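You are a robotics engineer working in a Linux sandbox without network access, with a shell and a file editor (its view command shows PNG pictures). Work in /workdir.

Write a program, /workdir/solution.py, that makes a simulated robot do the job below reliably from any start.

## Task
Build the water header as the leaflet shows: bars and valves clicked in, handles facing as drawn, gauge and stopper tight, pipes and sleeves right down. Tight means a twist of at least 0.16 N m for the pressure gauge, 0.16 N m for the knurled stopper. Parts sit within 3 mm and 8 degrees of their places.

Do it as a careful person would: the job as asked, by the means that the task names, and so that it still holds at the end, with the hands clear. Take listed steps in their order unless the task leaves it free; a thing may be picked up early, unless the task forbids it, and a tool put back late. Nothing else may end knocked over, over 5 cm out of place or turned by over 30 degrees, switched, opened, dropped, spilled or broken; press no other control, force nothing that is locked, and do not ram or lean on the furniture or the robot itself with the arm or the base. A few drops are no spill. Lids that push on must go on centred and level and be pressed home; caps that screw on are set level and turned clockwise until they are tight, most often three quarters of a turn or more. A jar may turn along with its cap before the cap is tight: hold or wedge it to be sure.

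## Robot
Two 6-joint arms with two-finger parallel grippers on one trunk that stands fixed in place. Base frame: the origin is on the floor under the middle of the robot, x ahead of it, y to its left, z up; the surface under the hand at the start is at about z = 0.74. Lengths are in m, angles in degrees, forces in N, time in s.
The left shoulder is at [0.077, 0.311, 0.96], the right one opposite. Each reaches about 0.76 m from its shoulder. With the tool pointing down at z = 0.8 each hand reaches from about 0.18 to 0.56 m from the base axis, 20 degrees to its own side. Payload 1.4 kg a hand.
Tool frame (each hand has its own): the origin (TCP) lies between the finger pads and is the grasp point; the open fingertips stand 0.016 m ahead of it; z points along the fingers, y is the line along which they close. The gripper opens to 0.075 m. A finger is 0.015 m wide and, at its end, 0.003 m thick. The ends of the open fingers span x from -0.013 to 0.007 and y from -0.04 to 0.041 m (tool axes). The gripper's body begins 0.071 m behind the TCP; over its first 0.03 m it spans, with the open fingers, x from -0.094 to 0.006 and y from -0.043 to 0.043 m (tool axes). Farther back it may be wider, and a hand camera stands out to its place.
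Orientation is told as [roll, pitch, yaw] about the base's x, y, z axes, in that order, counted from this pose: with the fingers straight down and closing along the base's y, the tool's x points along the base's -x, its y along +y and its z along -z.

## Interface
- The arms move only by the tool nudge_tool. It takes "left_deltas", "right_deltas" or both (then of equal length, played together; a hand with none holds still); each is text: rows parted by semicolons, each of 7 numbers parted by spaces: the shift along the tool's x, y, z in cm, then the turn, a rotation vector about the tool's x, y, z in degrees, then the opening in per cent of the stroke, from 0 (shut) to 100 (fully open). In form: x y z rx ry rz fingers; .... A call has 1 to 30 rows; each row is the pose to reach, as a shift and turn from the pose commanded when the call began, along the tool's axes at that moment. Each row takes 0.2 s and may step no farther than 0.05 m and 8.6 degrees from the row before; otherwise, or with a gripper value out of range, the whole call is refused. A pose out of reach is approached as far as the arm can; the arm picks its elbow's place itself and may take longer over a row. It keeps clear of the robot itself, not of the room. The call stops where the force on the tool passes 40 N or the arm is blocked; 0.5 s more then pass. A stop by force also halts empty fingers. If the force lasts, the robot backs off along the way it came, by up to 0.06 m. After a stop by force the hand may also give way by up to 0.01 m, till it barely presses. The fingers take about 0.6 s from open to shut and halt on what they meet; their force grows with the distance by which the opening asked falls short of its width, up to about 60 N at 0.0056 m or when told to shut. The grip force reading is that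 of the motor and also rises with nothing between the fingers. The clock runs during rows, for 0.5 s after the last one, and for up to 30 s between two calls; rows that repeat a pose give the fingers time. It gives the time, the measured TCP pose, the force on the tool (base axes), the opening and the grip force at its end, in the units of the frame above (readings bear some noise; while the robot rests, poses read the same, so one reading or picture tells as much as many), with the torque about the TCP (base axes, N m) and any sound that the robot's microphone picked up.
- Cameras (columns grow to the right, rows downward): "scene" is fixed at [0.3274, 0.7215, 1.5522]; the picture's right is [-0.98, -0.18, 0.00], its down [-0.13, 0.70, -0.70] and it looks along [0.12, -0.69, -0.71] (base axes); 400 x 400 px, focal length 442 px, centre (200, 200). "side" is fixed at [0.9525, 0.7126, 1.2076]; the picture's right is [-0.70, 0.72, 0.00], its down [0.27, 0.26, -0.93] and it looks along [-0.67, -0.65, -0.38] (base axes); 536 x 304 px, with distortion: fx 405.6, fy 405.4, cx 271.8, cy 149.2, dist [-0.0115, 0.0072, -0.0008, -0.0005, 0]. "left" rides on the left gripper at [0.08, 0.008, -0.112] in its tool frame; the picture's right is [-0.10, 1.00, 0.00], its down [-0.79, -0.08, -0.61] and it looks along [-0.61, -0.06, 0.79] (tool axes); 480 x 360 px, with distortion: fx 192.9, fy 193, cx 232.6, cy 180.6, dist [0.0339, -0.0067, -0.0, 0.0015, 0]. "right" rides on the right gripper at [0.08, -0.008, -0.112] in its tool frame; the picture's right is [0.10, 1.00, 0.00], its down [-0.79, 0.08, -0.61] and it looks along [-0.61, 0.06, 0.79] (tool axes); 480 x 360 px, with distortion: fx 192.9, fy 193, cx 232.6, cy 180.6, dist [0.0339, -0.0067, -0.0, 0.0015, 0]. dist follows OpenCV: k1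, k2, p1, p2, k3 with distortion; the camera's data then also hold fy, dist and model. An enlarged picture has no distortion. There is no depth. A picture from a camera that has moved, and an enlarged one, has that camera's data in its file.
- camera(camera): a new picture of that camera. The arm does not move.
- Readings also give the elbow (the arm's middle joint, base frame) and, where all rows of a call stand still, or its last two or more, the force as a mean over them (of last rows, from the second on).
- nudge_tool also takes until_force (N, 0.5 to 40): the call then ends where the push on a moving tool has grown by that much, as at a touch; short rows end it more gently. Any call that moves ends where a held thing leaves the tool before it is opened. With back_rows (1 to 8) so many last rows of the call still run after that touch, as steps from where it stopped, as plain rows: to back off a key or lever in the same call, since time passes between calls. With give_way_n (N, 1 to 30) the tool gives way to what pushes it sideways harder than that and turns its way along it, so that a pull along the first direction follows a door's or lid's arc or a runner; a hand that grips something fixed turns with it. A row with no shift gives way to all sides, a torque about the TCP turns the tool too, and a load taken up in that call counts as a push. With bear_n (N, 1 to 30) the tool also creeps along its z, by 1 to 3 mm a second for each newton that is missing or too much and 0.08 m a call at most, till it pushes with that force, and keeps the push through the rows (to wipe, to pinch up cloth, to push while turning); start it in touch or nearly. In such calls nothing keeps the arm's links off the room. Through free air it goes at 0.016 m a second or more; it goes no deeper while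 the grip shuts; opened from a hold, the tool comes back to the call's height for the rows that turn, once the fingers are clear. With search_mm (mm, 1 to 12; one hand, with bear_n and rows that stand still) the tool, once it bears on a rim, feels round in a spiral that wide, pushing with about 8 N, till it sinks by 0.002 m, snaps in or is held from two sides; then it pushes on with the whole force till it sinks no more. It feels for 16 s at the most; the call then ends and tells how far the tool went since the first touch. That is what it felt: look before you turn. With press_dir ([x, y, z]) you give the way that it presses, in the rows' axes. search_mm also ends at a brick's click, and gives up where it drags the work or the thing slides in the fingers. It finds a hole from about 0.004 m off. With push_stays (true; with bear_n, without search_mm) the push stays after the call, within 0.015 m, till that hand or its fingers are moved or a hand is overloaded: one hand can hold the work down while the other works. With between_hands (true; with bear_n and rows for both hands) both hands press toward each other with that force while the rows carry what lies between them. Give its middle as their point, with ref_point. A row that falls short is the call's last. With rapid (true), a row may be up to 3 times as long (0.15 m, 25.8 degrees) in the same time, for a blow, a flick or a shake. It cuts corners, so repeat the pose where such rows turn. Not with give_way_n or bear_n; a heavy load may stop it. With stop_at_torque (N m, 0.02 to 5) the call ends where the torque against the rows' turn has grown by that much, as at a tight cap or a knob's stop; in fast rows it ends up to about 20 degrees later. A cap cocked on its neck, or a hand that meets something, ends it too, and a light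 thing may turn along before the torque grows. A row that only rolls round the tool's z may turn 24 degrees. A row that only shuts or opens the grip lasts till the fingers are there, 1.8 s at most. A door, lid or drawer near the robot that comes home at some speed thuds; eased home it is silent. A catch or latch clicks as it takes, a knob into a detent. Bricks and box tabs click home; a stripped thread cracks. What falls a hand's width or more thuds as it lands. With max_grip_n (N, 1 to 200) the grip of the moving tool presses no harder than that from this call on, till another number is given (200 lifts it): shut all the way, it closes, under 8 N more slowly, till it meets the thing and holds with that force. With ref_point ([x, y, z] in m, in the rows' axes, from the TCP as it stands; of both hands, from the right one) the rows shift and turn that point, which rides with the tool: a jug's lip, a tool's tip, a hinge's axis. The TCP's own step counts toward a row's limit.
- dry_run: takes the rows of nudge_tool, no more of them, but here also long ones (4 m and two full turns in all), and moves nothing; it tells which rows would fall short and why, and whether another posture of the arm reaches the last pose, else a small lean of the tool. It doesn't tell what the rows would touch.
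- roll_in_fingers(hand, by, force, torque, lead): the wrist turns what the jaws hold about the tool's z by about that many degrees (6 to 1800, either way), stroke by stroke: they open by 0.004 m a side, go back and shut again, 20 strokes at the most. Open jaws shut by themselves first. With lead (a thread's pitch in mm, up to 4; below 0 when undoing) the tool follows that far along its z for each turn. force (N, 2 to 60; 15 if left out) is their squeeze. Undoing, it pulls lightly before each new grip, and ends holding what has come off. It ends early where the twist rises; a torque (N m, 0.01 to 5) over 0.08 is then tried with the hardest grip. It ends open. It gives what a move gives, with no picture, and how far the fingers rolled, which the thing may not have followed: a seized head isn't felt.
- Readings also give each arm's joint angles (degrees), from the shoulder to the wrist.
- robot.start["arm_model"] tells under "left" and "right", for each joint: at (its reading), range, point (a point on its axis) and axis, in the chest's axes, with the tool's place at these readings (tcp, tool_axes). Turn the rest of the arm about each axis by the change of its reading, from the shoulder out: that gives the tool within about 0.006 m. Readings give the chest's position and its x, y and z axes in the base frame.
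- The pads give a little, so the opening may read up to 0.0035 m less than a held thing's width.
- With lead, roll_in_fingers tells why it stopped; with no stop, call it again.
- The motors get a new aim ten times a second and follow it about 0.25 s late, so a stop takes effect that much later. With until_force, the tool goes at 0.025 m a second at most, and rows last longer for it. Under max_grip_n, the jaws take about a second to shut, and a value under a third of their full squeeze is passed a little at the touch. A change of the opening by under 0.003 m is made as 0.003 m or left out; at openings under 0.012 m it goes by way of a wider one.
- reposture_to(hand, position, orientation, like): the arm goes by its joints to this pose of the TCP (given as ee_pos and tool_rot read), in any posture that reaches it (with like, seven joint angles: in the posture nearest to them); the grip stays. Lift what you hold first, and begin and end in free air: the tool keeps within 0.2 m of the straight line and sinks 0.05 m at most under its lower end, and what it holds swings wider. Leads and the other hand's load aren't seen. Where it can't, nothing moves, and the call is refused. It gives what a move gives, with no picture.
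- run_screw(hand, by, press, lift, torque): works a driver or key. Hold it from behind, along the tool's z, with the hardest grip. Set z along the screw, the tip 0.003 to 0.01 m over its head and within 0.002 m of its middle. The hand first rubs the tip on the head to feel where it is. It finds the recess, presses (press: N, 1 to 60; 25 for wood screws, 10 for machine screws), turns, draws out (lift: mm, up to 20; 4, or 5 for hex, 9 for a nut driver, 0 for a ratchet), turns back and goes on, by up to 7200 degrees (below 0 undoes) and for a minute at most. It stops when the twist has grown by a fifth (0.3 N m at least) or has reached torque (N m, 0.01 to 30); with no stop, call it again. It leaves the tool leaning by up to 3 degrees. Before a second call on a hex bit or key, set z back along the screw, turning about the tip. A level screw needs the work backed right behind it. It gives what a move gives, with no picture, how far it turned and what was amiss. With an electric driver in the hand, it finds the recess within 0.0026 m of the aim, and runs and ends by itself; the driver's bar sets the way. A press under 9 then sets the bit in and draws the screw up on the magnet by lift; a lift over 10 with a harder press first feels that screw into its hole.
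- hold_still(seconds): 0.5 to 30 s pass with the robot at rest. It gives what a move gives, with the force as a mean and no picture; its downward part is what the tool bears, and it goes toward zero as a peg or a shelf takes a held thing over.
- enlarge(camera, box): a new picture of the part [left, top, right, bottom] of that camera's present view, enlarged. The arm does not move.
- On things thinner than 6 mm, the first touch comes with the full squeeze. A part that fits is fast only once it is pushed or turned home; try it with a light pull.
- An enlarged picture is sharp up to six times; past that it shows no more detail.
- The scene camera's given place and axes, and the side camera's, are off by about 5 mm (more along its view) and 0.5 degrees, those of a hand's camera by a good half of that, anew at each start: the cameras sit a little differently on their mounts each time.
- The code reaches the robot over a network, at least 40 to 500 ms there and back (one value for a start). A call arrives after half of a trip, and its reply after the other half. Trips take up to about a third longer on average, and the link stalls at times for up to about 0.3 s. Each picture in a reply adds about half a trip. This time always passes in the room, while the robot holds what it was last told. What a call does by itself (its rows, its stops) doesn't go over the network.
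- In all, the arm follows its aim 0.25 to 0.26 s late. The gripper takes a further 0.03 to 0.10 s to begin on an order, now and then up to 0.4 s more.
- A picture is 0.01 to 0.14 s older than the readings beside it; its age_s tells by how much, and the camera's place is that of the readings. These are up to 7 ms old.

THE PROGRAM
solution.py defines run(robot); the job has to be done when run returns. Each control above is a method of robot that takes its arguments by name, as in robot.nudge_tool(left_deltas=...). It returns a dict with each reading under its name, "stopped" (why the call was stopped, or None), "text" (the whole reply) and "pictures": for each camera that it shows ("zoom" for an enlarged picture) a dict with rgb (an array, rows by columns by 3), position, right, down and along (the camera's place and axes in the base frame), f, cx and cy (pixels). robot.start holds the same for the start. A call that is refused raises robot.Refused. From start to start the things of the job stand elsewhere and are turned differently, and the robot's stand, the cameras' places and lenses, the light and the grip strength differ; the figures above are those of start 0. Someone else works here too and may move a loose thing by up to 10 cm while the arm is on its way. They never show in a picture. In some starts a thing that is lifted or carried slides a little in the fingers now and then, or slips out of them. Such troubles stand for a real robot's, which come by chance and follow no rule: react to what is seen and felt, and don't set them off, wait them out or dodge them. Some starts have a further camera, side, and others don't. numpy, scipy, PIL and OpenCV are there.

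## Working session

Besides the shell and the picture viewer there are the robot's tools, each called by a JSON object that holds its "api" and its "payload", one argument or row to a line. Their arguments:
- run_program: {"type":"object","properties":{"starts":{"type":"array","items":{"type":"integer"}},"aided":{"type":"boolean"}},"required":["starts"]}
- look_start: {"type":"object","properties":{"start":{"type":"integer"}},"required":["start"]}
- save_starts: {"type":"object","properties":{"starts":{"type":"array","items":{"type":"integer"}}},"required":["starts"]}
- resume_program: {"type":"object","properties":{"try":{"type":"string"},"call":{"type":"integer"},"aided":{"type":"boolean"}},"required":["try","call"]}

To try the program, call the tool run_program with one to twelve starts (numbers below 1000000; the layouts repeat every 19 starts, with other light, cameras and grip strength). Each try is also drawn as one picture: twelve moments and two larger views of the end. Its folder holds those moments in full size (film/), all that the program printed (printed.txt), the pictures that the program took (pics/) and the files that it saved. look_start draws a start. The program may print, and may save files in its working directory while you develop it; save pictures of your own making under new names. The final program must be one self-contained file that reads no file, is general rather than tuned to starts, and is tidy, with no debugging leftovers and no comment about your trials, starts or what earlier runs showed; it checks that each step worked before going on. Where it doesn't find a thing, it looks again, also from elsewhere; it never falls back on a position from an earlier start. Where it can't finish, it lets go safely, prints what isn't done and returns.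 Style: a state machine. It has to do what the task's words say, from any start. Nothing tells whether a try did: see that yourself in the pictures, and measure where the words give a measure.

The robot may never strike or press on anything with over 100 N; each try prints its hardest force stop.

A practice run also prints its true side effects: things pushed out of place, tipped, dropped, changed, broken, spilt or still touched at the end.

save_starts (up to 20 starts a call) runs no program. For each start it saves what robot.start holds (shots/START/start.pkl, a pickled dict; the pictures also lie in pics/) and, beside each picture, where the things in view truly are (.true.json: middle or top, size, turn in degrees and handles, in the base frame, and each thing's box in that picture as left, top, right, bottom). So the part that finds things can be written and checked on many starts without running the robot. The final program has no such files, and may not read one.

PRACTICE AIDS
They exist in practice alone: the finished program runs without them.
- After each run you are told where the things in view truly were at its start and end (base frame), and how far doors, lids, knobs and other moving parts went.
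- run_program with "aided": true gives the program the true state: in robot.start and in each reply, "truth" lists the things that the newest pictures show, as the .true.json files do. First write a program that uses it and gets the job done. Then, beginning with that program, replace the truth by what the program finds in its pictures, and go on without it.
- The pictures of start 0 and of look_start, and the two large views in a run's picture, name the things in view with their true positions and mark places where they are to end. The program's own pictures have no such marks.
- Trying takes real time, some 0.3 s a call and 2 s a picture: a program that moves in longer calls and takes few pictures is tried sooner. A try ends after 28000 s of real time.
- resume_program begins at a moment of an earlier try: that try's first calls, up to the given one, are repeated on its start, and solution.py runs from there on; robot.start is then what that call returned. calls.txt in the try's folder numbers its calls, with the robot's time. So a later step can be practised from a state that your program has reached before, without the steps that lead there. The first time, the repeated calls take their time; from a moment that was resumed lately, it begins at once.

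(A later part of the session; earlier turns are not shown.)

```bash
cd /workdir && cat src/20_arm.py src/25_colours.py
```

```text
# ---------------------------------------------------------------- arms

SHOULDER = {"left": np.array([0.06, 0.3, 0.96]), "right": np.array([0.06, -0.3, 0.96])}
LENGTHS, OUTSET, BEND = np.array([0.264, 0.25224, 0.074]), 0.02, np.arctan2(0.06, 0.245)
WRIST_TO_TCP = np.array([0.044, 0, 0.1663])
LOWEST, HIGHEST = np.array([[-148, -88, 22, -88, -88, -118], [148, 118, 175, 88, 88, 118]]) * DEG
DRAG = np.array([0.42, 1.4, 0.8, 0.9, 0.78, 0.72]) * DEG
STICKING = np.array([0.45, 2.5, 1.6, 1.35, 1.0, 1.0]) * DEG
TAP_GAIN = np.array([1.0, 1.0, 0.8, 1.9, 2.3, 2.3])
TAP_SCATTER = np.array([0.12, 0.2, 0.4, 0.14, 0.09, 0.12]) * DEG
STIFFNESS = np.array([80.0, 80, 80, 10, 10, 10])
DOWN = np.diag([-1.0, 1, -1])
STROKE = 0.075
CAMERA = {"left": pose([0.08, 0.0078, -0.1115], turn([-0.49637, -0.54774, 1.60173])),
          "right": pose([0.08, -0.0078, -0.1106], turn([-0.53366, -0.48375, 1.41556]))}


def link_slopes(q):
    return np.cumsum(q[..., 1:4], -1) - [0, BEND, 0]


def link_frames(hand, q):
    """Frames of the upper arm, the forearm, the wrist and the tool for joint angles q."""
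    swing, slopes = turn(q[..., :1] * Z), link_slopes(q)
    upper, fore, wrist = (swing @ turn(slopes[..., i, None] * Y) for i in range(3))
    shoulder = SHOULDER[hand] + OUTSET * swing[..., 0]
    elbow = shoulder + LENGTHS[0] * upper[..., 2]
    centre = elbow + LENGTHS[1] * fore[..., 2] + LENGTHS[2] * wrist[..., 2]
    tool = wrist @ turn(q[..., 4:5] * X) @ turn(q[..., 5:] * Z)
    return pose(shoulder, upper), pose(elbow, fore), pose(centre, wrist), pose(centre + tool @ WRIST_TO_TCP, tool)


def tool_frame(hand, q):
    return link_frames(hand, q)[3]


def joint_angles(hand, frames):
    """Joint angles for tool frames; a frame out of reach gets a straight elbow, which is past its limit."""
    axes = frames[..., :3, :3]
    centre = frames[..., :3, 3] - axes @ WRIST_TO_TCP - SHOULDER[hand]
    swing = np.arctan2(centre[..., 1], centre[..., 0])
    axes = turn(-swing[..., None] * Z) @ axes
    pitch = np.arctan2(axes[..., 0, 2], axes[..., 2, 2]) % (2 * np.pi)
    out = norm(centre[..., :2]) - OUTSET - LENGTHS[2] * np.sin(pitch)
    up = centre[..., 2] - LENGTHS[2] * np.cos(pitch)
    upper, fore = LENGTHS[:2]
    elbow = np.arccos(np.clip((out ** 2 + up ** 2 - upper ** 2 - fore ** 2) / (2 * upper * fore), -1, 1))
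    lift = np.arctan2(out, up) - np.arctan2(fore * np.sin(elbow), upper + fore * np.cos(elbow))
    return np.stack([swing, lift, elbow + BEND, pitch - lift - elbow - BEND,
                     np.arcsin(np.clip(-axes[..., 1, 2], -1, 1)), np.arctan2(axes[..., 1, 0], axes[..., 1, 1])], -1)


def slack(q):
    """How far the joints are from their nearest limit."""
    return np.minimum(q - LOWEST, HIGHEST - q).min(-1)


def leaning(place, azimuth, tilt):
    """A tool frame whose fingers lean from straight down by tilt, towards an azimuth."""
    return pose(place, turn(np.multiply.outer(azimuth, Z)) @ turn(np.multiply.outer(-tilt, Y)) @ DOWN)


class Calibration:
    """A Kalman filter for how the true hand differs from the motors' readings.

    Its state: a twist of the arm's base; the joints' offsets, slopes and play; the links' sag;
    a twist at the tool, and a second one there that fades as the arm moves on.
    """

    SPREAD = np.r_[np.array([8, 8, 2]) * MM, [0.3 * DEG] * 3, [2 * DEG] * 6, [0.5 * DEG] * 9, [0.03 * DEG] * 6,
                   [1.5 * MM] * 3, [0.3 * DEG] * 3, [1.4 * MM] * 3, [0.3 * DEG] * 3]
    MIDDLE = np.array([0, 30, 80, 30, 0, 0]) * DEG

    def __init__(self, hand):
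        self.hand, self.state, self.cov = hand, 0 * self.SPREAD, np.diag(self.SPREAD ** 2)
        self.state[21], self.flank = 0.07 * DEG, np.zeros(6)
        tips = self.slope(self.MIDDLE + [0, 0, 0, 40 * DEG, 0, 0], np.zeros(3))[:3]
        self.cov -= self.cov @ tips.T @ np.linalg.solve(tips @ self.cov @ tips.T + (7 * MM) ** 2 * np.eye(3), tips @ self.cov)

    def errors(self, q, state):
        out = state[..., 6:12] + state[..., 12:18] * (q - self.MIDDLE) - state[..., 21:27] * self.flank
        out[..., 1:4] += state[..., 18:21] * (np.sin(link_slopes(q)) - 0.5)
        return out

    def ends(self, state):
        return twist_about(state[..., :6], SHOULDER[self.hand]), twist_pose(state[..., 27:33] + state[..., 33:])

    def frame(self, q, state=None):
        state = self.state if state is None else state
        base, tool = self.ends(state)
        return base @ tool_frame(self.hand, q + self.errors(q, state)) @ tool

    def joints(self, frames):
        """The readings at which the hand truly is at these frames."""
        base, tool = self.ends(self.state)
        true = joint_angles(self.hand, inverse(base) @ frames @ inverse(tool))
        q = true - self.errors(true - self.state[6:12], self.state)
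        q[..., 2] = np.where(true[..., 2] < BEND + 6 * DEG, 0, q[..., 2])
        return q

    def slope(self, q, point=PALM.middle):
        """How the hand's turn and a point on it change with the state."""
        moved = self.frame(q, self.state + 1e-5 * np.eye(len(self.state)))
        out = difference(moved, self.frame(q)).T / 1e-5
        out[:3] += np.cross(out[3:].T, self.frame(q)[:3, :3] @ point).T
        return out

    def doubt(self, q):
        slope = self.slope(q)
        return slope @ self.cov @ slope.T

    def advance(self, step):
        """Follows a step of the joints."""
        self.flank = np.clip(self.flank + step / (0.08 * DEG), -1, 1)
        keep = np.r_[np.ones(33), [np.exp(-abs(step).max() / (25 * DEG))] * 6]
        self.state = self.state * keep
        self.cov = self.cov * np.outer(keep, keep) + np.diag((1 - keep ** 2) * self.SPREAD ** 2)

    def loosen(self, share):
        self.cov[33:, 33:] += np.diag((share * self.SPREAD[33:]) ** 2)

    def learn(self, q, twist, cov):
        """Takes in a fit that moved the palm by a twist and left this covariance."""
        before = self.doubt(q)
        gain = self.cov @ self.slope(q).T @ np.linalg.inv(before)
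        self.state = self.state + gain @ twist
        self.cov = self.cov - 0.97 * gain @ (before - cov) @ gain.T


def probe_points():
    """Rows of point and radius that stand for the palm, and for the links in their own frames."""
    palm = PALM.solids[0].skin(11 * MM)
    motor = [(-0.044, 0, z, 0.036) for z in (-0.105, -0.135, -0.165)]
    bracket = [(x, 0, -0.122, 0.014) for x in (0, 0.02, 0.04, 0.06)] + [(0.085, 0, -0.123, 0.024)]
    links = [[(0, 0, z, 0.045) for z in np.linspace(0.1, 0.26, 3)], [(0, 0, z, 0.045) for z in np.linspace(0, 0.25, 6)],
             [(-0.04, 0, 0, 0.04), (-0.07, 0, 0, 0.04), (-0.04, 0, -0.05, 0.04)]]
    return [np.array(rows) for rows in links] + [np.vstack([np.c_[palm, [4 * MM] * len(palm)], motor, bracket])]


def finger_points():
    tip, rest = (np.vstack([s.skin(step * MM) for s in solids])
                 for solids, step in ((FINGERS[1].solids[:1], 5), (FINGERS[1].solids[1:], 10)))
    points = np.vstack([tip, rest])
    return np.c_[points, np.clip(-0.05 * points[:, 2], 0, 3 * MM)]


PROBES, FINGER_PROBES = probe_points(), finger_points()


class Arm:
    """One arm: its readings, the pose last commanded, and where its hand truly is."""

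    def __init__(self, hand, reply):
        self.hand, self.model, self.camera = hand, Calibration(hand), CAMERA[hand]
        self.palm = Body("palm", PALM, pose(), doubt(1, 1, 1, 1))
        self.fingers = [Body("finger", FINGERS[side], pose(), holder=self.palm) for side in (-1, 1)]
        self.limbs = [Body("limb", shape, pose()) for shape in LINKS + [WRIST_MOTOR, CAMERA_BOX]]
        self.held, self.grasp, self.weight, self.q = None, None, 0.0, None
        self.lag, self.sticking, self.way = np.array([-DRAG, DRAG]), np.array([STICKING] * 2), np.zeros(6)
        self.read(reply)
        self.sent, self.astray, self.opening = self.reading, True, self.width

    @property
    def frame(self):
        return self.palm.frame

    @property
    def bodies(self):
        return [self.palm] + self.fingers + self.limbs

    def read(self, reply):
        """Takes the joint angles that agree best with the rounded readings of the joints and of the tool."""
        angles, place, euler, self.width, self.force = (
            np.array(reply[self.hand + "_" + name])
            for name in ("joint angles", "ee_pos", "tool_rot", "gripper_width", "ft_force"))
        side = -1 if self.hand == "left" else 1
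        q = (np.delete(angles, 2) - [0, 0, 0, 0, 90, 0]) * [side, 1, 1, 1, side, side] * DEG
        told = pose(place, Rotation.from_euler("xyz", euler, degrees=True).as_matrix() @ DOWN)
        frame, weights = tool_frame(self.hand, q), np.array([9, 9, 9, 1, 1, 1])
        slope = difference(tool_frame(self.hand, q + 1e-5 * np.eye(6)), frame) / 1e-5 * weights
        self.take(q + np.linalg.solve(slope @ slope.T + np.eye(6), slope @ (difference(told, frame) * weights)))

    def take(self, q):
        if self.q is not None:
            self.model.advance(q - self.q)
        self.reading, self.q = tool_frame(self.hand, q), q
        self.arrange(self.model.frame(q))

    def arrange(self, frame):
        """Puts the hand at a frame, with all that rides on it."""
        self.palm.frame = frame
        gap = self.width + (2 * MM if self.held else 0)
        for side, finger in zip((-1, 1), self.fingers):
            finger.frame = frame @ pose(side * gap / 2 * Y)
        for limb, place in zip(self.limbs, link_frames(self.hand, joint_angles(self.hand, frame))):
            limb.frame = place
        if self.held:
            self.held.put(frame @ inverse(self.grasp))

    def hold(self, part):
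        self.held, part.holder, self.grasp = part, self.palm, inverse(part.frame) @ self.frame

    def let_go(self):
        if self.held:
            self.held.holder = None
        self.held = None

    def probes(self, frames, opening, load=None):
        """Points and radii that stand for the arm at these tool frames, with a load given in tool axes."""
        fingers = [np.c_[(FINGER_PROBES[:, :3] + opening / 2 * Y) * [1, side, 1], FINGER_PROBES[:, 3]] for side in (-1, 1)]
        hand = np.vstack([PROBES[3]] + fingers + ([] if load is None else [np.c_[load, 0 * load[:, 0]]]))
        groups = zip(link_frames(self.hand, joint_angles(self.hand, frames))[:3] + (frames,), PROBES[:3] + [hand])
        points, radii = zip(*((carry(frame, rows[:, :3]), rows[:, 3]) for frame, rows in groups))
        return np.concatenate(points, -2), np.concatenate(radii)

    def load(self):
        return carry(inverse(self.grasp), self.held.shape.skin(8 * MM)) if self.held else None

    def levers(self, q, point):
        """How far a point, given in tool axes, moves for each joint's turn."""
        q = q[..., None, :]
        return (carry(self.model.frame(q + 1e-5 * np.eye(6)), point) - carry(self.model.frame(q), point)) / 1e-5

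    def strain(self, q, force, point):
        """How far the soft joints' aims must lie beyond them for the hand to push with a force at a point."""
        return self.levers(q, point) @ force / STIFFNESS

    def droop(self, q):
        """The strain that bears the load's weight."""
        if not self.held:
            return 0 * q
        return self.strain(q, self.weight * Z, carry(inverse(self.grasp), self.held.shape.centroid))

    def aims(self, path):
        """Joint aims that make the dragging joints follow a path of readings."""
        way, out, last = np.zeros(6), [], self.q
        for q in path:
            moving = abs(q - last) > 0.06 * DEG
            way, last = np.where(moving, np.sign(q - last), way), np.where(moving, q, last)
            out.append(q + self.lag.mean(0) + way * (self.lag[1] - self.lag[0]) / 2)
        self.way = way
        return np.array(out) + self.droop(path)

    def learn_lag(self, aim, start):
        """After a free move: keeps how far each joint that moved has stayed behind its aim."""
        lag = aim - self.q - self.droop(self.q)
        for joint in np.nonzero((self.q - start) * self.way > 0.25 * DEG)[0]:
            way, drag = self.way[joint], DRAG[joint]
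            side = int(way > 0)
            seen = np.clip(lag[joint], (way - 0.8) * drag, (way + 0.8) * drag)
            self.lag[side, joint] += 0.4 * (seen - self.lag[side, joint])

    def rest(self):
        """The aims that leave each joint midway between the two ends of its friction."""
        return self.q + self.lag.mean(0) + self.droop(self.q)

    def miss(self, spot, target, sinking):
        """How far a frame that rides on the tool is off a target, and what each joint does about it.

        With sinking, both hold for the moment when the shoulder alone has lowered it to the target's level.
        """
        q = self.q.copy()
        for _ in range(3 if sinking else 1):
            frame = self.model.frame(q) @ spot
            slope = difference(self.model.frame(q + 1e-5 * np.eye(6)) @ spot, frame) / 1e-5
            error = difference(target, frame)
            q[1] += error[2] / slope[1, 2]
        if sinking:
            slope = slope - np.outer(slope[:, 2] / slope[1, 2], slope[1])
        return error, slope, q[1] - self.q[1]

    def correction(self, error, slope, joints):
        """The steps of those few joints that best undo an error, given how roughly each one steps."""
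        best, least = None, np.inf
        for count in range(1, len(joints) + 1):
            for chosen in map(list, combinations(joints, count)):
                some = slope[chosen]
                step = np.linalg.solve(some @ some.T + 1e-5 * np.eye(count), some @ error)
                cost = norm(error - step @ some) ** 2 + 0.12 * ((TAP_SCATTER[chosen] * norm(some)) ** 2).sum()
                if cost < least:
                    best, least = step @ np.eye(6)[chosen], cost
        return best / max(1, abs(best).max() / (1.3 * DEG))

    def rows(self, poses):
        """The text of rows for commanded poses."""
        steps = inverse(self.sent) @ poses
        numbers = np.c_[100 * steps[:, :3, 3], turn_vector(steps[:, :3, :3]) / DEG,
                        np.full(len(steps), np.clip(100 * self.opening / STROKE, 0, 100))]
        return ";".join(" ".join("%.3f" % n for n in row) for row in numbers)

    def paced(self, poses):
        """The same poses, with more put between wherever a step is too long for a row."""
        out, last = [], self.sent
        for frame in poses:
            step = difference(frame, last)
            count = int(max(norm(step[:3]) / 0.048, norm(step[3:]) / (8.2 * DEG))) + 1
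            out.extend(blend(last, frame, np.arange(1, count + 1) / count))
            last = frame
        return np.array(out)


# ---------------------------------------------------------------- colours

COLOUR_LOW, COLOUR_STEP, COLOUR_CELLS = np.array([-0.9, -1.9, 2.2]), np.array([0.03, 0.04, 0.2]), (90, 78, 19)
LIKENESS = np.ones((np.prod(COLOUR_CELLS), 10), np.float32)
```

```bash
cd /workdir && cat src/30_vision.py src/40_plan.py
```

```text
# ---------------------------------------------------------------- pictures

def colour_features(rgb):
    """Redness, blueness and brightness on log scales."""
    logs = np.log(np.maximum(rgb, 0) + np.float32(8))
    return np.stack([logs[..., 0] - logs[..., 1], logs[..., 2] - logs[..., 1], logs.mean(-1)], -1)


class View:
    """A picture without distortion, and the pose of the camera on its mount."""

    def __init__(self, picture, mount=None):
        self.f, self.centre = picture["f"], np.array([picture["cx"], picture["cy"]]) - 0.5
        self.rgb = np.asarray(picture["rgb"], np.float32)
        self.size = np.array(self.rgb.shape[1::-1])
        if "dist" in picture:
            lens, ideal = (np.array([[self.f, 0, self.centre[0]], [0, fy, self.centre[1]], [0, 0, 1]])
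                           for fy in (picture["fy"], self.f))
            maps = cv2.initUndistortRectifyMap(lens, np.array(picture["dist"], float), None, ideal,
                                               tuple(self.size), cv2.CV_32FC1)
            self.rgb = cv2.remap(self.rgb, *maps, cv2.INTER_CUBIC, borderMode=cv2.BORDER_REPLICATE)
        self.frame = pose(picture["position"], nearest_turn(np.c_[picture["right"], picture["down"], picture["along"]]))
        self.mount, self.tint, self.blurred = mount, np.zeros(3), {}

    @property
    def eye(self):
        return self.frame[:3, 3]

    def project(self, points):
        local = (points - self.eye) @ self.frame[:3, :3]
        depth = np.maximum(local[..., 2], 1e-4)
        return local[..., :2] * (self.f / depth)[..., None] + self.centre, depth

    def rays(self, pixels):
        flat = (pixels - self.centre) / self.f
        return unit(np.concatenate([flat, np.ones_like(flat[..., :1])], -1)) @ self.frame[:3, :3].T

    def holds(self, pixels, margin=3):
        return ((pixels > margin) & (pixels < self.size - 1 - margin)).all(-1)

    def box_round(self, points):
        """A box of the picture's proportions that holds some points, or None if they aren't in view."""
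        pixels = self.project(np.asarray(points))[0]
        if not self.holds(pixels.mean(0), 10):
            return None
        low, high = pixels.min(0) - 8, pixels.max(0) + 8
        half = self.size / 2 * np.clip(((high - low) / self.size).max(), 1 / 5, 0.7)
        middle = np.clip((low + high) / 2, half + 1, self.size - half - 1)
        return [int(n) for n in np.r_[middle - half, middle + half]]

    def sample(self, pixels, blur):
        blur = round(2 * blur) / 2 + 0.2
        if blur not in self.blurred:
            self.blurred[blur] = cv2.GaussianBlur(self.rgb, (0, 0), blur)
        return cv2.remap(self.blurred[blur], pixels.astype(np.float32), None, cv2.INTER_LINEAR,
                         borderMode=cv2.BORDER_REPLICATE)

    def likeness(self, rgb):
        """For each colour, its row in the table LIKENESS."""
        cells = (colour_features(rgb) - self.tint - COLOUR_LOW) / COLOUR_STEP + 0.5
        return np.ravel_multi_index(tuple(np.moveaxis(cells.astype(int), -1, 0)), COLOUR_CELLS, mode="clip")


def nearest_turn(matrix):
    u, _, v = np.linalg.svd(matrix)
    return u @ v


class Outline:
    """The edges that a scene should show in a view, and the evidence across each of them."""

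    STEPS = 14

    def __init__(self, view, scene, wanted):
        self.view, self.scene = view, scene
        rows = [np.zeros((0, 8))]
        pixels, depth = view.project(scene.centre)
        shown = view.holds(pixels, -(2 * view.f * scene.reach / depth)[:, None])
        for i in np.nonzero(shown & (scene.crisp > 0) & wanted[scene.owner])[0]:
            rows.append(self.candidates(i))
        rows = np.vstack(rows)
        pixels, depth = view.project(rows[:, :3])
        along = (view.project(rows[:, :3] + 1e-4 * rows[:, 3:6])[0] - pixels) * (depth / view.f / 1e-4)[:, None]
        keep = view.holds(pixels, 4) & (depth > 0.04) & (norm(along) > 0.3)
        rows, pixels, depth, along = rows[keep], pixels[keep], depth[keep], along[keep]
        solid, scale = rows[:, 6].astype(int), view.f / depth
        across = unit(along) @ [[0, 1], [-1, 0]]
        side = np.maximum(1.0, 0.6 * MM * scale)
        one, two = (scene.cast(view.eye, view.rays(pixels + s * side[:, None] * across)) for s in (-1, 1))
        front = norm(rows[:, :3] - view.eye) - 2 * MM - 3 * side / scale
        keep = (one[1] == solid) | (two[1] == solid)
        for hit in (one, two):
            keep &= (hit[1] == solid) | (hit[0] > front)
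        step = abs(one[0] - two[0]) > 4 * MM + 6 * side / scale
        keep &= (one[2] != two[2]) | step | ((one[3] * two[3]).sum(1) < 0.7)
        self.points, self.pixels, self.across = rows[keep, :3], pixels[keep], across[keep]
        self.solid, self.scale, self.owner = solid[keep], scale[keep], scene.owner[solid[keep]]
        self.materials = np.c_[one[2], two[2]][keep]
        self.own = np.c_[one[1] == solid, two[1] == solid][keep]
        self.plain = self.materials[:, 0] == self.materials[:, 1]
        self.length = (rows[:, 7] * np.minimum(norm(along), 1))[keep] * scene.crisp[self.solid]
        self.length *= np.where(self.plain, 0.35, 1)
        slope = ((self.pixels - view.centre) * self.across).sum(1) / view.f
        self.pull = (np.c_[self.across, -slope] * self.scale[:, None]) @ view.frame[:3, :3].T

    def candidates(self, i):
        """Rows of point, direction, solid and length for the edges of a solid that face the camera."""
        solid, frame = self.scene.solids[i], self.scene.frame[i]
        eye = (self.view.eye - frame[:3, 3]) @ frame[:3, :3]
        stride = int(np.clip(max(3.5 * norm(eye) / self.view.f, solid.reach / 25) / MM, 2, 9))
        edges = solid.edges[stride // 2::stride]
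        sight = eye - edges[:, :3]
        edges = edges[((sight * edges[:, 6:9]).sum(1) > 0) | ((sight * edges[:, 9:]).sum(1) > 0), :6]
        if 0 < solid.radius < norm(eye[:2]):
            count = int(2 * solid.half[2] / (stride * MM))
            levels = np.outer((np.arange(count) - (count - 1) / 2) * stride * MM, Z)
            for sign in (-1, 1):
                angle = np.arctan2(eye[1], eye[0]) + sign * np.arccos(solid.radius / norm(eye[:2]))
                line = levels + solid.radius * np.array([np.cos(angle), np.sin(angle), 0])
                edges = np.vstack([edges, np.c_[line, np.tile(Z, (count, 1))]])
        return np.c_[carry(frame, edges[:, :3]), edges[:, 3:] @ frame[:3, :3].T,
                     np.tile([i, stride * MM], (len(edges), 1))]

    def measure(self, reach):
        """Looks for edges up to reach (pixels, for each point) to both sides."""
        view, n = self.view, self.STEPS
        self.step = np.clip(reach / (n - 4), np.maximum(0.6, 0.2 * MM * self.scale), None)
        self.evidence = self.offsets = np.zeros((len(self.points), 2 * n - 5))
        if not len(self.points):
            return
        line = self.pixels[:, None] + (np.arange(-n, n + 1) * self.step[:, None])[..., None] * self.across[:, None]
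        aside = (self.across @ [[0, 1], [-1, 0]] * np.maximum(1.2, 0.6 * MM * self.scale)[:, None])[:, None]
        lanes = [view.sample(line + s * aside, 0.45 * np.median(self.step) + 0.2) for s in (-1, 0, 1)]
        colours = sum(lanes) / 3
        level = colours[:, 1:-1].mean(-1) + 25
        slope = norm(colours[:, 2:] - colours[:, :-2])
        drift = norm(lanes[2] - lanes[0])[:, 1:-1] * (self.step[:, None] / norm(aside))
        left, middle, right = slope[:, 1:-3], slope[:, 2:-2], slope[:, 3:-1]
        contrast = (np.maximum(slope - 1.2 * drift, 0) / level)[:, 2:-2]
        peak = (middle >= left) & (middle > right)
        cells = view.likeness(colours)
        before, after = cells[:, :-6], cells[:, 6:]
        first, second = self.materials[:, :1], self.materials[:, 1:]
        floor = np.where(self.own, 0.15, 0.5)
        fits = (np.maximum(LIKENESS[before, first], floor[:, :1]) * np.maximum(LIKENESS[after, second], floor[:, 1:]))
        spills = np.maximum(LIKENESS[after, first] - LIKENESS[after, second],
                            LIKENESS[before, second] - LIKENESS[before, first])
        self.evidence = peak * contrast ** 2 / (contrast ** 2 + 0.07 ** 2) * fits * (1 - 0.7 * np.clip(spills, 0, 1))
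        fine = np.clip((left - right) / (2 * (left - 2 * middle + right) - 1e-6), -0.5, 0.5)
        self.offsets = (np.arange(3 - n, n - 2) + fine) * self.step[:, None]

    def match(self, shift, width):
        """For edges shifted by so many pixels: where their evidence lies, and how much there is."""
        weights = self.evidence * np.exp(-0.5 * ((self.offsets - shift[:, None]) / width[:, None]) ** 2)
        sharp = weights ** 2
        best = weights.max(1, initial=0)
        return (sharp * self.offsets).sum(1) / (sharp.sum(1) + 1e-12), best * 1.25 / (best + 0.25)

    def profile(self, width):
        """Evidence as a function of the shift in steps, widened for a coarse search."""
        n = self.evidence.shape[1]
        kernel = np.exp(-0.5 * ((np.arange(-2, n + 2)[:, None] - np.arange(n)) / width) ** 2)
        kernel[[0, -1]] = 0
        return (self.evidence[:, None] * kernel).max(2, initial=0) * self.length[:, None]


class Fit:
    """Moves the camera mounts and the bodies, as far as their covariances allow, onto the edges seen."""

    def __init__(self, views, bodies, wanted=None):
        self.views, self.bodies = views, bodies
        self.wanted = np.array([wanted is None or b in wanted for b in bodies])
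        nodes = [v.mount for v in views] + [b for b, w in zip(bodies, self.wanted) if w and self.in_sight(b)]
        self.nodes = [n for n in dict.fromkeys(nodes) if n is not None and n.cov is not None]
        self.slots = {n: slice(6 * i, 6 * i + 6) for i, n in enumerate(self.nodes)}
        self.prior = np.zeros((6 * len(self.nodes),) * 2)
        for node, slot in self.slots.items():
            self.prior[slot, slot] = np.linalg.inv(node.cov)
        self.moved = np.zeros(len(self.prior))
        self.cov = np.linalg.inv(self.prior)

    def in_sight(self, body):
        for view in self.views:
            pixel, depth = view.project(body.middle)
            if view.holds(pixel, -1.5 * view.f * body.shape.size / depth):
                return True
        return False

    def run(self, searches=1, rounds=2):
        for i in range(searches):
            self.observe(self.cov * 0.2 ** i, 2.6)
            self.apply(self.settle(self.search(0.45 ** i), (1.6, 1.2)))
        for i in range(rounds):
            self.observe(self.cov, 0)
            self.apply(self.settle(0 * self.moved, (3, 2, 1.5, 1.5) if i == 0 else (2, 1.5, 1.3)))
        return self

    def commit(self):
        """Keeps what was learnt as the bodies' new covariances."""
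        for node, slot in self.slots.items():
            node.cov = self.posterior[slot, slot] + 0.02 * (node.cov - self.posterior[slot, slot])
        return self

    def observe(self, cov, sigmas):
        scene = Scene(self.bodies)
        self.outlines = [Outline(view, scene, self.wanted) for view in self.views]
        self.slopes = [self.slope(outline) for outline in self.outlines]
        for outline, slope in zip(self.outlines, self.slopes):
            outline.measure(sigmas * np.sqrt(np.maximum((slope @ cov * slope).sum(1), 0)))

    def slope(self, outline):
        """How far each edge point moves across itself for each twist of each node."""
        out = np.zeros((len(outline.points), len(self.moved)))
        for node, slot in self.slots.items():
            rides = np.array([b is node or b.holder is node for b in self.bodies], float)
            sign = (rides - (outline.view.mount is node))[outline.owner]
            rows = np.nonzero(sign)[0]
            pull = outline.pull[rows] * sign[rows, None]
            out[rows, slot] = np.c_[pull, np.cross(outline.points[rows] - node.middle, pull)]
        return out

    def search(self, spread):
        """A random search, node by node, for the twists with the most evidence."""
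        slope = np.vstack([s / o.step[:, None] for s, o in zip(self.slopes, self.outlines)]).astype(np.float32)
        profiles = [np.vstack([o.profile(width) for o in self.outlines]) for width in (2.0, 1.0)]
        twist, last = 0 * self.moved, profiles[0].shape[1] - 1
        for node, slot in self.slots.items():
            rows = np.nonzero(slope[:, slot].any(1))[0]
            stride = 1 + len(rows) // 500
            rows = rows[::stride]
            base = slope[rows] @ twist + last / 2 + 0.5
            root, best = np.linalg.cholesky(node.cov) * spread, np.zeros((1, 6))
            for size, count, profile in ((1.1, 700, 0), (0.4, 300, 0), (0.2, 200, 1), (0.1, 200, 1)):
                tries = np.vstack([best, best[RNG.integers(len(best), size=count)]
                                   + size * RNG.normal(size=(count, 6)) @ root.T])
                cells = np.clip(base + tries.astype(np.float32) @ slope[rows, slot].T, 0, last).astype(int)
                gain = profiles[profile][rows, cells].sum(1) * stride / (4 * MM)
                total = tries + self.moved[slot]
                best = tries[np.argsort(0.3 * (total @ self.prior[slot, slot] * total).sum(1) - gain)[:8]]
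            twist[slot] = best[0]
        return twist

    def settle(self, twist, widths):
        for width in widths:
            matrix, vector = self.prior.copy(), -self.prior @ self.moved
            found, length = np.zeros((2, len(self.bodies)))
            for outline, slope in zip(self.outlines, self.slopes):
                offset, share = outline.match(slope @ twist, width * outline.step + 0.15 * MM * outline.scale)
                noise = (0.4 * outline.step) ** 2 + 0.3 ** 2 + (0.2 * MM * outline.scale) ** 2
                outline.offset, outline.share = offset, share
                outline.weight = share * outline.length / (8 * MM) / noise
                matrix += slope.T * outline.weight @ slope
                vector += slope.T @ (outline.weight * offset)
                found += np.bincount(outline.owner, share * outline.length, len(found))
                length += np.bincount(outline.owner, outline.length, len(found))
            twist = np.linalg.solve(matrix, vector)
        self.posterior = np.linalg.inv(matrix)
        for i in np.nonzero(self.wanted)[0]:
            self.bodies[i].seen, self.bodies[i].support = length[i], found[i] / (length[i] + 1e-9)
        return twist

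    def apply(self, twist):
        self.moved += twist
        for node, slot in reversed(self.slots.items()):
            motion = twist_about(twist[slot], node.middle)
            riders = [b for b in self.bodies if b.holder is node] + [v for v in self.views if v.mount is node]
            for thing in [node] + riders:
                thing.frame = motion @ thing.frame


# ---------------------------------------------------------------- ways and grasps

def clearances(arm, frames, opening, scene, load=None):
    """For each tool frame, the least room between the arm and the scene (30 mm at most)."""
    out = [np.zeros(0)]
    for start in range(0, len(frames), 200):
        points, radii = arm.probes(frames[start:start + 200], opening, load)
        wide = radii > 10 * MM
        out.append(np.minimum((scene.distance(points[:, wide], 0.075) - radii[wide]).min(1),
                              (scene.distance(points[:, ~wide], 0.034) - radii[~wide]).min(1)))
    return np.minimum(np.concatenate(out), 0.03)


class Router:
    """Finds a path of joint readings that keeps an arm and its load clear of a scene."""

    ROOM = 22 * MM

    def __init__(self, arm, scene):
        self.arm, self.scene, self.load = arm, scene, arm.load()
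        self.opening = max(arm.width, arm.opening)

    def room(self, path):
        return clearances(self.arm, self.arm.model.frame(path), self.opening, self.scene, self.load)

    def raised(self, q, height):
        """The highest of a few poses straight above q that is within reach."""
        frames = shifted(self.arm.model.frame(q), np.outer([1, 0.7, 0.4], height * Z))
        return next((p for p in self.arm.model.joints(frames) if slack(p) > 2 * DEG), q)

    def leg(self, a, b):
        frames = tool_frame(self.arm.hand, np.linspace(a, b, 9))
        steps = difference(frames[1:], frames[:-1])
        length = np.maximum(norm(steps[:, :3]), 0.3 * norm(steps[:, 3:])).sum()
        return np.linspace(a, b, int(length / 0.011) + 2)[1:]

    def candidates(self, start, goal):
        yield []
        for first, second in ((0.04, 0.04), (0.09, 0.04), (0.04, 0.09), (0.1, 0.1), (0.17, 0.17)):
            yield [self.raised(start, first), self.raised(goal, second)]
        for i in range(40):
            ends = [self.raised(q, RNG.uniform(0.02, 0.12)) for q in (start, goal)]
            middle = np.mean(ends, 0) - np.array([0, 15, 0, 0, 0, 0]) * DEG + RNG.normal(size=6) * (8 + i / 2) * DEG
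            if slack(middle) > 3 * DEG:
                yield [ends[0], middle, ends[1]]

    def route(self, start, goal):
        ends = self.room(np.array([start, goal]))
        best, least = None, 12 * MM
        for stops in self.candidates(start, goal):
            stops = [start] + stops + [goal]
            path = np.vstack([self.leg(a, b) for a, b in zip(stops, stops[1:])])
            index = np.arange(len(path))
            needed = np.minimum(self.ROOM, np.minimum(ends[0] + 2 * MM * index, ends[1] + 2 * MM * index[::-1]) - MM)
            room = self.room(path)
            lack = (needed - room).max()
            if lack < least and (room > np.minimum(needed, 8 * MM) - 2 * MM).all():
                best, least = self.thinned(path, room), lack
            if least <= 0:
                break
        return best

    @staticmethod
    def thinned(path, room):
        """Fewer, longer rows where there is room; short ones near things and at the end."""
        chosen = [len(path) - 1]
        while chosen[-1] > 0:
            near = room[max(chosen[-1] - 6, 0):chosen[-1] + 4].min()
            chosen.append(max(chosen[-1] - int(np.clip(near / (7 * MM), 1, min(4, len(chosen)))), 0))
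        return path[chosen[::-1]]


JAW_ROOM, BACK_OFF = 16 * MM, 35 * MM


def grasp_costs(arm, frame, grips, chosen, scene, lift):
    """What it costs to hold a part at a frame by each of the chosen grips; infinite where it can't be done."""
    costs, rows = np.full(len(grips.cost), np.inf), np.nonzero(chosen)[0]
    tools = frame @ grips.frames[rows]
    backed = tools @ pose(-BACK_OFF * Z)
    free = np.min([slack(arm.model.joints(f)) for f in (tools, backed, shifted(tools, lift * Z))], 0)
    keep = (free > 4 * DEG) & (tools[:, 2, 2] < 0.3)
    for width in np.unique(grips.width[rows[keep]]):
        some = np.nonzero(keep & (grips.width[rows] == width))[0]
        room = clearances(arm, tools[some], width + JAW_ROOM, scene)
        some, room = some[room > 0], room[room > 0]
        room = np.minimum(room, clearances(arm, backed[some], width + JAW_ROOM, scene))
        cost = (np.clip(1 - room / (9 * MM), 0, 1) ** 2 * 4 + np.clip(1 - free[some] / (20 * DEG), 0, 1) ** 2 * 3
                + 0.8 * (1 + tools[some, 2, 2]) + 0.3 * abs(arm.model.joints(tools[some])[:, 4:]).sum(1))
        costs[rows[some]] = np.where(room > 0, cost, np.inf)
    return costs
```

```bash
cd /workdir && cat src/45_cell.py exp/s17.py debug.py build.py dev.py L
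```

```text
# ---------------------------------------------------------------- moving and looking

class Setback(Exception):
    """A step went wrong in a way that a new attempt may mend."""


class Cell:
    """The robot's two arms, and what is known of the things round them."""

    def __init__(self, robot):
        self.robot = robot
        self.arms = [Arm(hand, robot.start) for hand in HANDS]
        self.bench = Body("bench", BENCH_TOP, pose(BENCH_Z * Z))
        self.things = [self.bench, Body("trunk", TRUNK, pose())]
        self.stopped, self.text = None, ""

    def other(self, arm):
        return self.arms[arm is self.arms[0]]

    def obstacles(self, arm, without=(), with_other=True):
        bodies = [b for b in self.things if b is not arm.held and b not in without]
        return Scene(bodies + (self.other(arm).bodies if with_other else []))

    # ---- moving

    def call(self, control, **arguments):
        reply = getattr(self.robot, control)(**arguments)
        for arm in self.arms:
            arm.read(reply)
        self.stopped, self.text = reply["stopped"], reply["text"]

    def command(self, arm, poses, **options):
        """Plays commanded poses. After a stop, or a control that steers by itself, the arm's aim isn't known."""
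        poses = arm.paced(poses)
        for start in range(0, len(poses), 30):
            part = poses[start:start + 30]
            self.call("nudge_tool", **{arm.hand + "_deltas": arm.rows(part)}, **options)
            arm.sent = part[-1]
            if self.stopped or "bear_n" in options:
                arm.sent, arm.astray = arm.reading, True
            if self.stopped:
                return

    def strive(self, arm, aims, **options):
        """Plays aims for the joints."""
        self.command(arm, tool_frame(arm.hand, np.clip(aims, LOWEST - 2 * DEG * np.eye(6)[2], HIGHEST)), **options)

    def follow(self, arm, path, free=True, **options):
        """Moves along a path of joint readings; free tells that nothing is touched at its end."""
        aims, start = arm.aims(path), arm.q
        self.strive(arm, np.vstack([aims, aims[-1]]), **options)
        if free and not self.stopped:
            arm.learn_lag(aims[-1], start if len(path) < 4 else path[-4])

    def glide(self, arm, *frames, step=12 * MM, **options):
        """Moves the true hand in straight lines through frames."""
        path, last = [], arm.frame
        for frame in frames:
            gap = difference(frame, last)
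            count = int(max(norm(gap[:3]), 0.2 * norm(gap[3:])) / step) + 1
            path.extend(blend(last, frame, np.arange(1, count + 1) / count))
            last = frame
        self.follow(arm, arm.model.joints(np.array(path)), **options)

    def tap(self, arm, step):
        """Moves sticking joints by small steps: a short pulse breaks each one loose."""
        def pulse(angles):
            return TAP_GAIN * (np.maximum(angles, 0) / DEG) ** 0.75 * DEG

        way, start, rest = np.sign(step), arm.q, arm.rest()
        cells = (step > 0).astype(int), np.arange(6)
        peak = rest + way * (arm.sticking[cells] + pulse(abs(step)))
        rows = [peak, rest + step]
        if step[0]:
            peak[0] = start[0] + step[0] + arm.lag[cells][0]
            rows[1:1] = [np.r_[peak[0], rows[1][1:]]] * 2
        self.strive(arm, np.array(rows))
        gone = way * (arm.q - start)
        lack = 0.4 * (pulse(abs(step)) - pulse(gone)) + 0.05 * DEG * (gone < 0.3 * abs(step))
        arm.sticking[cells] += abs(way) * np.clip(lack, -0.25 * DEG, 0.25 * DEG)

    def steer(self, arm, spot, target, weights, tolerance, sinking=False, taps=8):
        """Taps until a frame that rides on the tool is at a target, or will land on it; tells if it is."""
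        for left in range(taps, -1, -1):
            error, slope, _ = arm.miss(spot, target, sinking)
            if norm(error * weights) < tolerance or not left:
                return norm(error * weights) < tolerance
            self.tap(arm, arm.correction(error * weights, slope * weights, (0, 3, 4, 5) + (() if sinking else (1,))))

    def swing(self, arm, angle, force=0.0):
        """Lowers or raises the hand by the shoulder alone, which leaves the other joints stuck where they are."""
        reach = max(abs(angle) + DRAG[1], arm.sticking[int(angle > 0), 1] + 0.9 * DEG)
        aim = arm.rest() + np.sign(angle) * reach * np.eye(6)[1]
        self.strive(arm, np.array([aim, aim]))

    def grip(self, arm, opening, force=200):
        arm.opening = opening
        self.command(arm, [arm.sent], max_grip_n=force)

    def regain_aim(self, arm):
        """Gives the arm an absolute aim where it stands."""
        angles = Rotation.from_matrix(arm.reading[:3, :3] @ DOWN).as_euler("xyz", degrees=True)
        aim = arm.reading
        self.call("reposture_to", hand=arm.hand, position=aim[:3, 3].tolist(), orientation=angles.tolist())
        arm.sent, arm.astray = aim, False

    def travel(self, arm, frame):
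        """Moves the hand to a frame by a way that keeps clear of everything."""
        if arm.astray:
            self.regain_aim(arm)
        path = Router(arm, self.obstacles(arm)).route(arm.q, arm.model.joints(frame))
        if path is None:
            raise Setback("no free way for the %s arm" % arm.hand)
        self.follow(arm, path)
        if self.stopped:
            raise Setback("the %s arm was stopped on its way" % arm.hand)

    # ---- looking

    def snap(self, arm, box=None):
        if box is None:
            picture = self.robot.camera(camera=arm.hand)["pictures"][arm.hand]
        else:
            picture = self.robot.enlarge(camera=arm.hand, box=box)["pictures"]["zoom"]
        view = View(picture, arm.palm)
        arm.take(joint_angles(arm.hand, view.frame @ inverse(CAMERA[arm.hand])))
        view.on_mount, view.frame = arm.camera, arm.frame @ arm.camera
        return view

    def fit(self, views, searches=1, wanted=None):
        """Fits the hands and the things to views, and keeps what is learnt."""
        before = [(arm.palm.middle, arm.frame) for arm in self.arms]
        for arm in self.arms:
            arm.model.loosen(0.3)
            arm.palm.cov = arm.model.doubt(arm.q)
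        for view in views:
            view.frame = view.mount.frame @ view.on_mount
        bodies = self.things + [body for arm in self.arms for body in arm.bodies]
        fit = Fit(views, bodies, self.things if wanted is None else wanted).run(searches).commit()
        for arm, (middle, frame) in zip(self.arms, before):
            if arm.palm in fit.slots:
                if arm.held:
                    arm.hold(arm.held)
                arm.model.learn(arm.q, np.r_[arm.palm.middle - middle, difference(arm.frame, frame)[3:]], arm.palm.cov)
                arm.arrange(arm.model.frame(arm.q))
        return fit

    def look(self, arm, points=None, searches=1):
        """Takes a picture with a hand's camera, and an enlarged one of some points."""
        view = self.snap(arm)
        self.fit([view], searches)
        box = None if points is None else view.box_round(points)
        if box:
            self.fit([self.snap(arm, box)], 0)
        return view

    def calibrate_camera(self, arm, views):
        """Finds where the camera sits on the hand, from views of the fingers at several openings."""
        mount = Body("camera", CAMERA_BOX, CAMERA[arm.hand] @ pose(-CAMERA_BOX.middle), doubt(3, 4.5, 0.25, 0.25))
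        for searches in (2, 0):
            for view, width in views:
                fingers = [Body("finger", FINGERS[side], pose(side * width / 2 * Y)) for side in (-1, 1)]
                view.mount, view.frame = mount, mount.frame @ pose(CAMERA_BOX.middle)
                Fit([view], fingers + [Body("palm", PALM, pose())]).run(searches).commit()
                mount.cov = mount.cov * 1.5
                searches = 0
        arm.camera = view.frame
        return min(finger.support for finger in fingers)


import json
def yawed(x,y,z,a): return pose([x,y,z],turn(Z*a*DEG))
def truth_frame(shape,c,yaw):
    R=turn(Z*(yaw+90)*DEG); return pose(np.array(c)-R@shape.middle,R)
def scene17():
    B=[Body('board',BOARD,yawed(.5504,.0845,.74,0))]
    T=yawed(.4665,-.231,.74,-1.4); B.append(Body('tray',PARTS_TRAY,T,doubt(1,.01,.01,.5)))
    B.append(Body('ptray',PIPE_TRAY,yawed(.4678,.4263,.74,7.5),doubt(3,.01,.01,1)))
    for t in json.load(open('/workdir/shots/17/pics/000_scene.true.json'))['things']:
        n=t['name']; col=RED if('red' in n or 'hot' in n) else BLUE
        s=PIPES[col] if 'pipe' in n else SLEEVE if 'sleeve' in n else BARS[col] if 'bar' in n else VALVES[col]
        F=truth_frame(s,t['centre'],t['yaw'])
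        if 'cold' in n: R=F[:3,:3]@turn(Y*-90*DEG); F=pose(np.array(t['centre'])-R@s.middle,R)
        B.append(Body(n,s,F,doubt(.5,.1,.1,.5)))
    B.append(Body('gauge',GAUGE,T@pose([.075,.05,.006]),doubt(2,1,1,1))); B.append(Body('stopper',STOPPER,T@pose([.075,-.05,.006]),doubt(2,1,1,1)))
    return B
def named(c,n): return [b for b in c.things if b.name==n]
def radial(h,p,tilt,d=0):
    return leaning(np.array(p,float),np.arctan2(p[1]-SHOULDER[h][1],p[0]-SHOULDER[h][0])+d*DEG,tilt*DEG)
def setup(robot):
    c=Cell(robot); c.things+=scene17()
    for arm in c.arms:
        s=1 if arm.hand=='left' else -1
        c.travel(arm,radial(arm.hand,[.42,s*.25,.97],15))
        V=[]
        for w in(.075,.035):
            c.grip(arm,w); v=c.snap(arm,[130,100,340,258]); V.append((v,arm.width))
        log('camera',c.calibrate_camera(arm,V),fmt(difference(arm.camera,CAMERA[arm.hand])))
        c.grip(arm,.075); c.look(arm,None,3)
        for p,t,d in(([.52,s*.12+.03,.92],35,15),([.52,s*.3+.03,.92],30,-25)):
            c.travel(arm,radial(arm.hand,p,t,d)); c.look(arm)
        c.travel(arm,radial(arm.hand,[.3,s*.42,1.0],10))
    return c
# ---- development only
import pickle, time, os, traceback
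np.set_printoptions(precision=2,suppress=True,linewidth=200)
class DBG: calls=0; t0=time.time(); fits=0; simt=0; pics=True; truth=None; file=None
def log(*a):
    if DBG.file is None: DBG.file=open('log.txt','a')
    print('[%d %.0fs r%.0f]'%(DBG.calls,DBG.simt,time.time()-DBG.t0),*a,file=DBG.file,flush=True)
def fmt(d): return '%s mm %s deg'%((d[:3]/MM).round(1),(d[3:]/DEG).round(1))
def desc(T):
    z=T[:3,2]; return 'at %s az %.0f tilt %.0f'%((T[:3,3]/MM).round(1),np.arctan2(z[1],z[0])/DEG,np.arccos(np.clip(-z[2],-1,1))/DEG)
class Proxy:
    def __init__(s,r): s.r=r; s.start=r.start; s.Refused=r.Refused; DBG.truth=r.start.get('truth'); s.last=r.start
    def __getattr__(s,n):
        f=getattr(s.r,n)
        def g(**k):
            DBG.calls+=1
            r=f(**k); DBG.simt=r.get('time_s',DBG.simt)
            if 'truth' in r: DBG.truth=r['truth']
            if n not in('camera','enlarge'):
                s.last=r; h=k.get('hand') or ('left' if 'left_deltas' in k else 'right')
                extra=[l for l in r['text'].split('\n') if l and not l.startswith(('left_','right_','chest','time_s','truth','stops so far')) and 'joints allow' not in l]
                o={a:b for a,b in k.items() if 'deltas' not in a and a not in('position','orientation','hand')}
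                if set(o)-{'max_grip_n'} or extra or DBG.verbose: log('   call',n,h,o,'F',r[h+'_ft_force'],'w',r[h+'_gripper_width'],'|',' / '.join(extra)[:500])
            return r
        return g
DBG.verbose=False
def draw(view,outline,k=1,text=''):
    im=cv2.resize(np.clip(view.rgb[...,::-1],0,255).astype('u1'),None,fx=k,fy=k,interpolation=cv2.INTER_CUBIC)
    for p,s in zip((outline.pixels+.5)*k-.5,getattr(outline,'share',np.ones(len(outline.points)))):
        cv2.circle(im,(int(p[0]*16),int(p[1]*16)),10,(0,255,0) if s>.4 else (255,0,255),-1,cv2.LINE_AA,4)
    cv2.putText(im,text,(3,12),0,.42,(255,255,0)); return im
_fit=Cell.fit
def _dfit(self,views,*a,**k):
    T=[x.frame for x in self.arms]; t=time.time(); f=_fit(self,views,*a,**k); out=[]
    for i,(view,o) in enumerate(zip(views,f.outlines)):
        if DBG.pics:
            os.makedirs('fit',exist_ok=True); cv2.imwrite('fit/%04d_%d.jpg'%(DBG.calls,i),draw(view,o,1,''))
        out.append('%.2f/%d'%((o.share*o.length).sum()/(o.length.sum()+1e-9),len(o.points)))
    log('   fit',*[x.hand[0]+' '+fmt(difference(x.frame,t0))+(' held %.2f'%x.held.support if x.held else '') for x,t0 in zip(self.arms,T) if x.palm in f.slots],'sup',*out,'%.1fs'%(time.time()-t))
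    return f
Cell.fit=_dfit
def _named():
    out={}
    for n,v in list(globals().items()):
        if isinstance(v,(Shape,type)) and not n.startswith('_'): out[n]=v
        elif isinstance(v,dict) and n.isupper(): out.update({(n,k):x for k,x in v.items() if isinstance(x,Shape) and not isinstance(k,Shape)})
        elif isinstance(v,list) and n.isupper(): out.update({(n,k):x for k,x in enumerate(v) if isinstance(x,Shape)})
    return out
def checkpoint(obj,name):
    ids={id(v):k for k,v in _named().items()}
    class P(pickle.Pickler):
        def persistent_id(s,o): return 'robot' if isinstance(o,Proxy) else ids.get(id(o))
    os.makedirs('ck',exist_ok=True)
    P(open('ck/%04d_%s.pkl'%(DBG.calls,name),'wb')).dump((obj,DBG.calls)); log('checkpoint',name)
def restore(f,robot=None):
    names=_named()
    class U(pickle.Unpickler):
        def persistent_load(s,k): return robot if k=='robot' else names[k]
    obj,DBG.calls=U(open(f,'rb')).load(); return obj
_tap=Cell.tap
def _dtap(self,arm,step):
    q=arm.q; _tap(self,arm,step); log('   tap',step/DEG,'got',(arm.q-q)/DEG)
Cell.tap=_dtap
"""build.py [extra.py ...] -> solution.py = src/*.py (+ debug + extras)"""
import sys, glob
parts=[open(f).read().rstrip('\n') for f in sorted(glob.glob('/workdir/src/*.py'))]
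if len(sys.argv)>1:
    parts.append(open('/workdir/debug.py').read())
    parts+=[open(f).read() for f in sys.argv[1:] if f!='-']
s='\n\n\n'.join(parts)+'\n'
compile(s,'solution.py','exec'); open('/workdir/solution.py','w').write(s); print(len(s.splitlines()),'lines')
"""dev helpers: exec(open('/workdir/dev.py').read())"""
import glob, json, pickle, os, time, sys
for _f in sorted(glob.glob('/workdir/src/*.py')): exec(compile(open(_f).read(),_f,'exec'))
np.set_printoptions(precision=2,suppress=True,linewidth=170)
def load_pic(f):
    c=json.load(open(f[:-4]+'.json')); c['rgb']=cv2.imread(f)[...,::-1]; return c
def draw(view,bodies,k=1,outline=None,text=''):
    im=cv2.resize(np.clip(view.rgb[...,::-1],0,255).astype('u1'),None,fx=k,fy=k,interpolation=cv2.INTER_CUBIC)
    o=outline or Outline(view,Scene(bodies),np.ones(len(bodies),bool))
    sh=getattr(o,'share',np.ones(len(o.points)))
    for p,s in zip((o.pixels+.5)*k-.5,sh):
        cv2.circle(im,(int(p[0]*16),int(p[1]*16)),10,(0,255,0) if s>.4 else (255,0,255),-1,cv2.LINE_AA,4)
    cv2.putText(im,text,(3,12),0,.42,(255,255,0))
    return im
def sheet(ims,cols,out='/workdir/tmp/m.png'):
    h=max(i.shape[0] for i in ims); w=max(i.shape[1] for i in ims); M=np.zeros((-(-len(ims)//cols)*h,cols*w,3),'u1')
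    for k,i in enumerate(ims): r,c=divmod(k,cols); M[r*h:r*h+i.shape[0],c*w:c*w+i.shape[1]]=i
    cv2.imwrite(out,M)
#!/bin/bash
cut -c1-${2:-230} /workdir/runs/$1*/log.txt | grep -v "call .* {} F.*| *\(.* joints allow a turn[^/]*\)\?$" | sed 's/[a-z]* joints allow a turn.*\]//'
```

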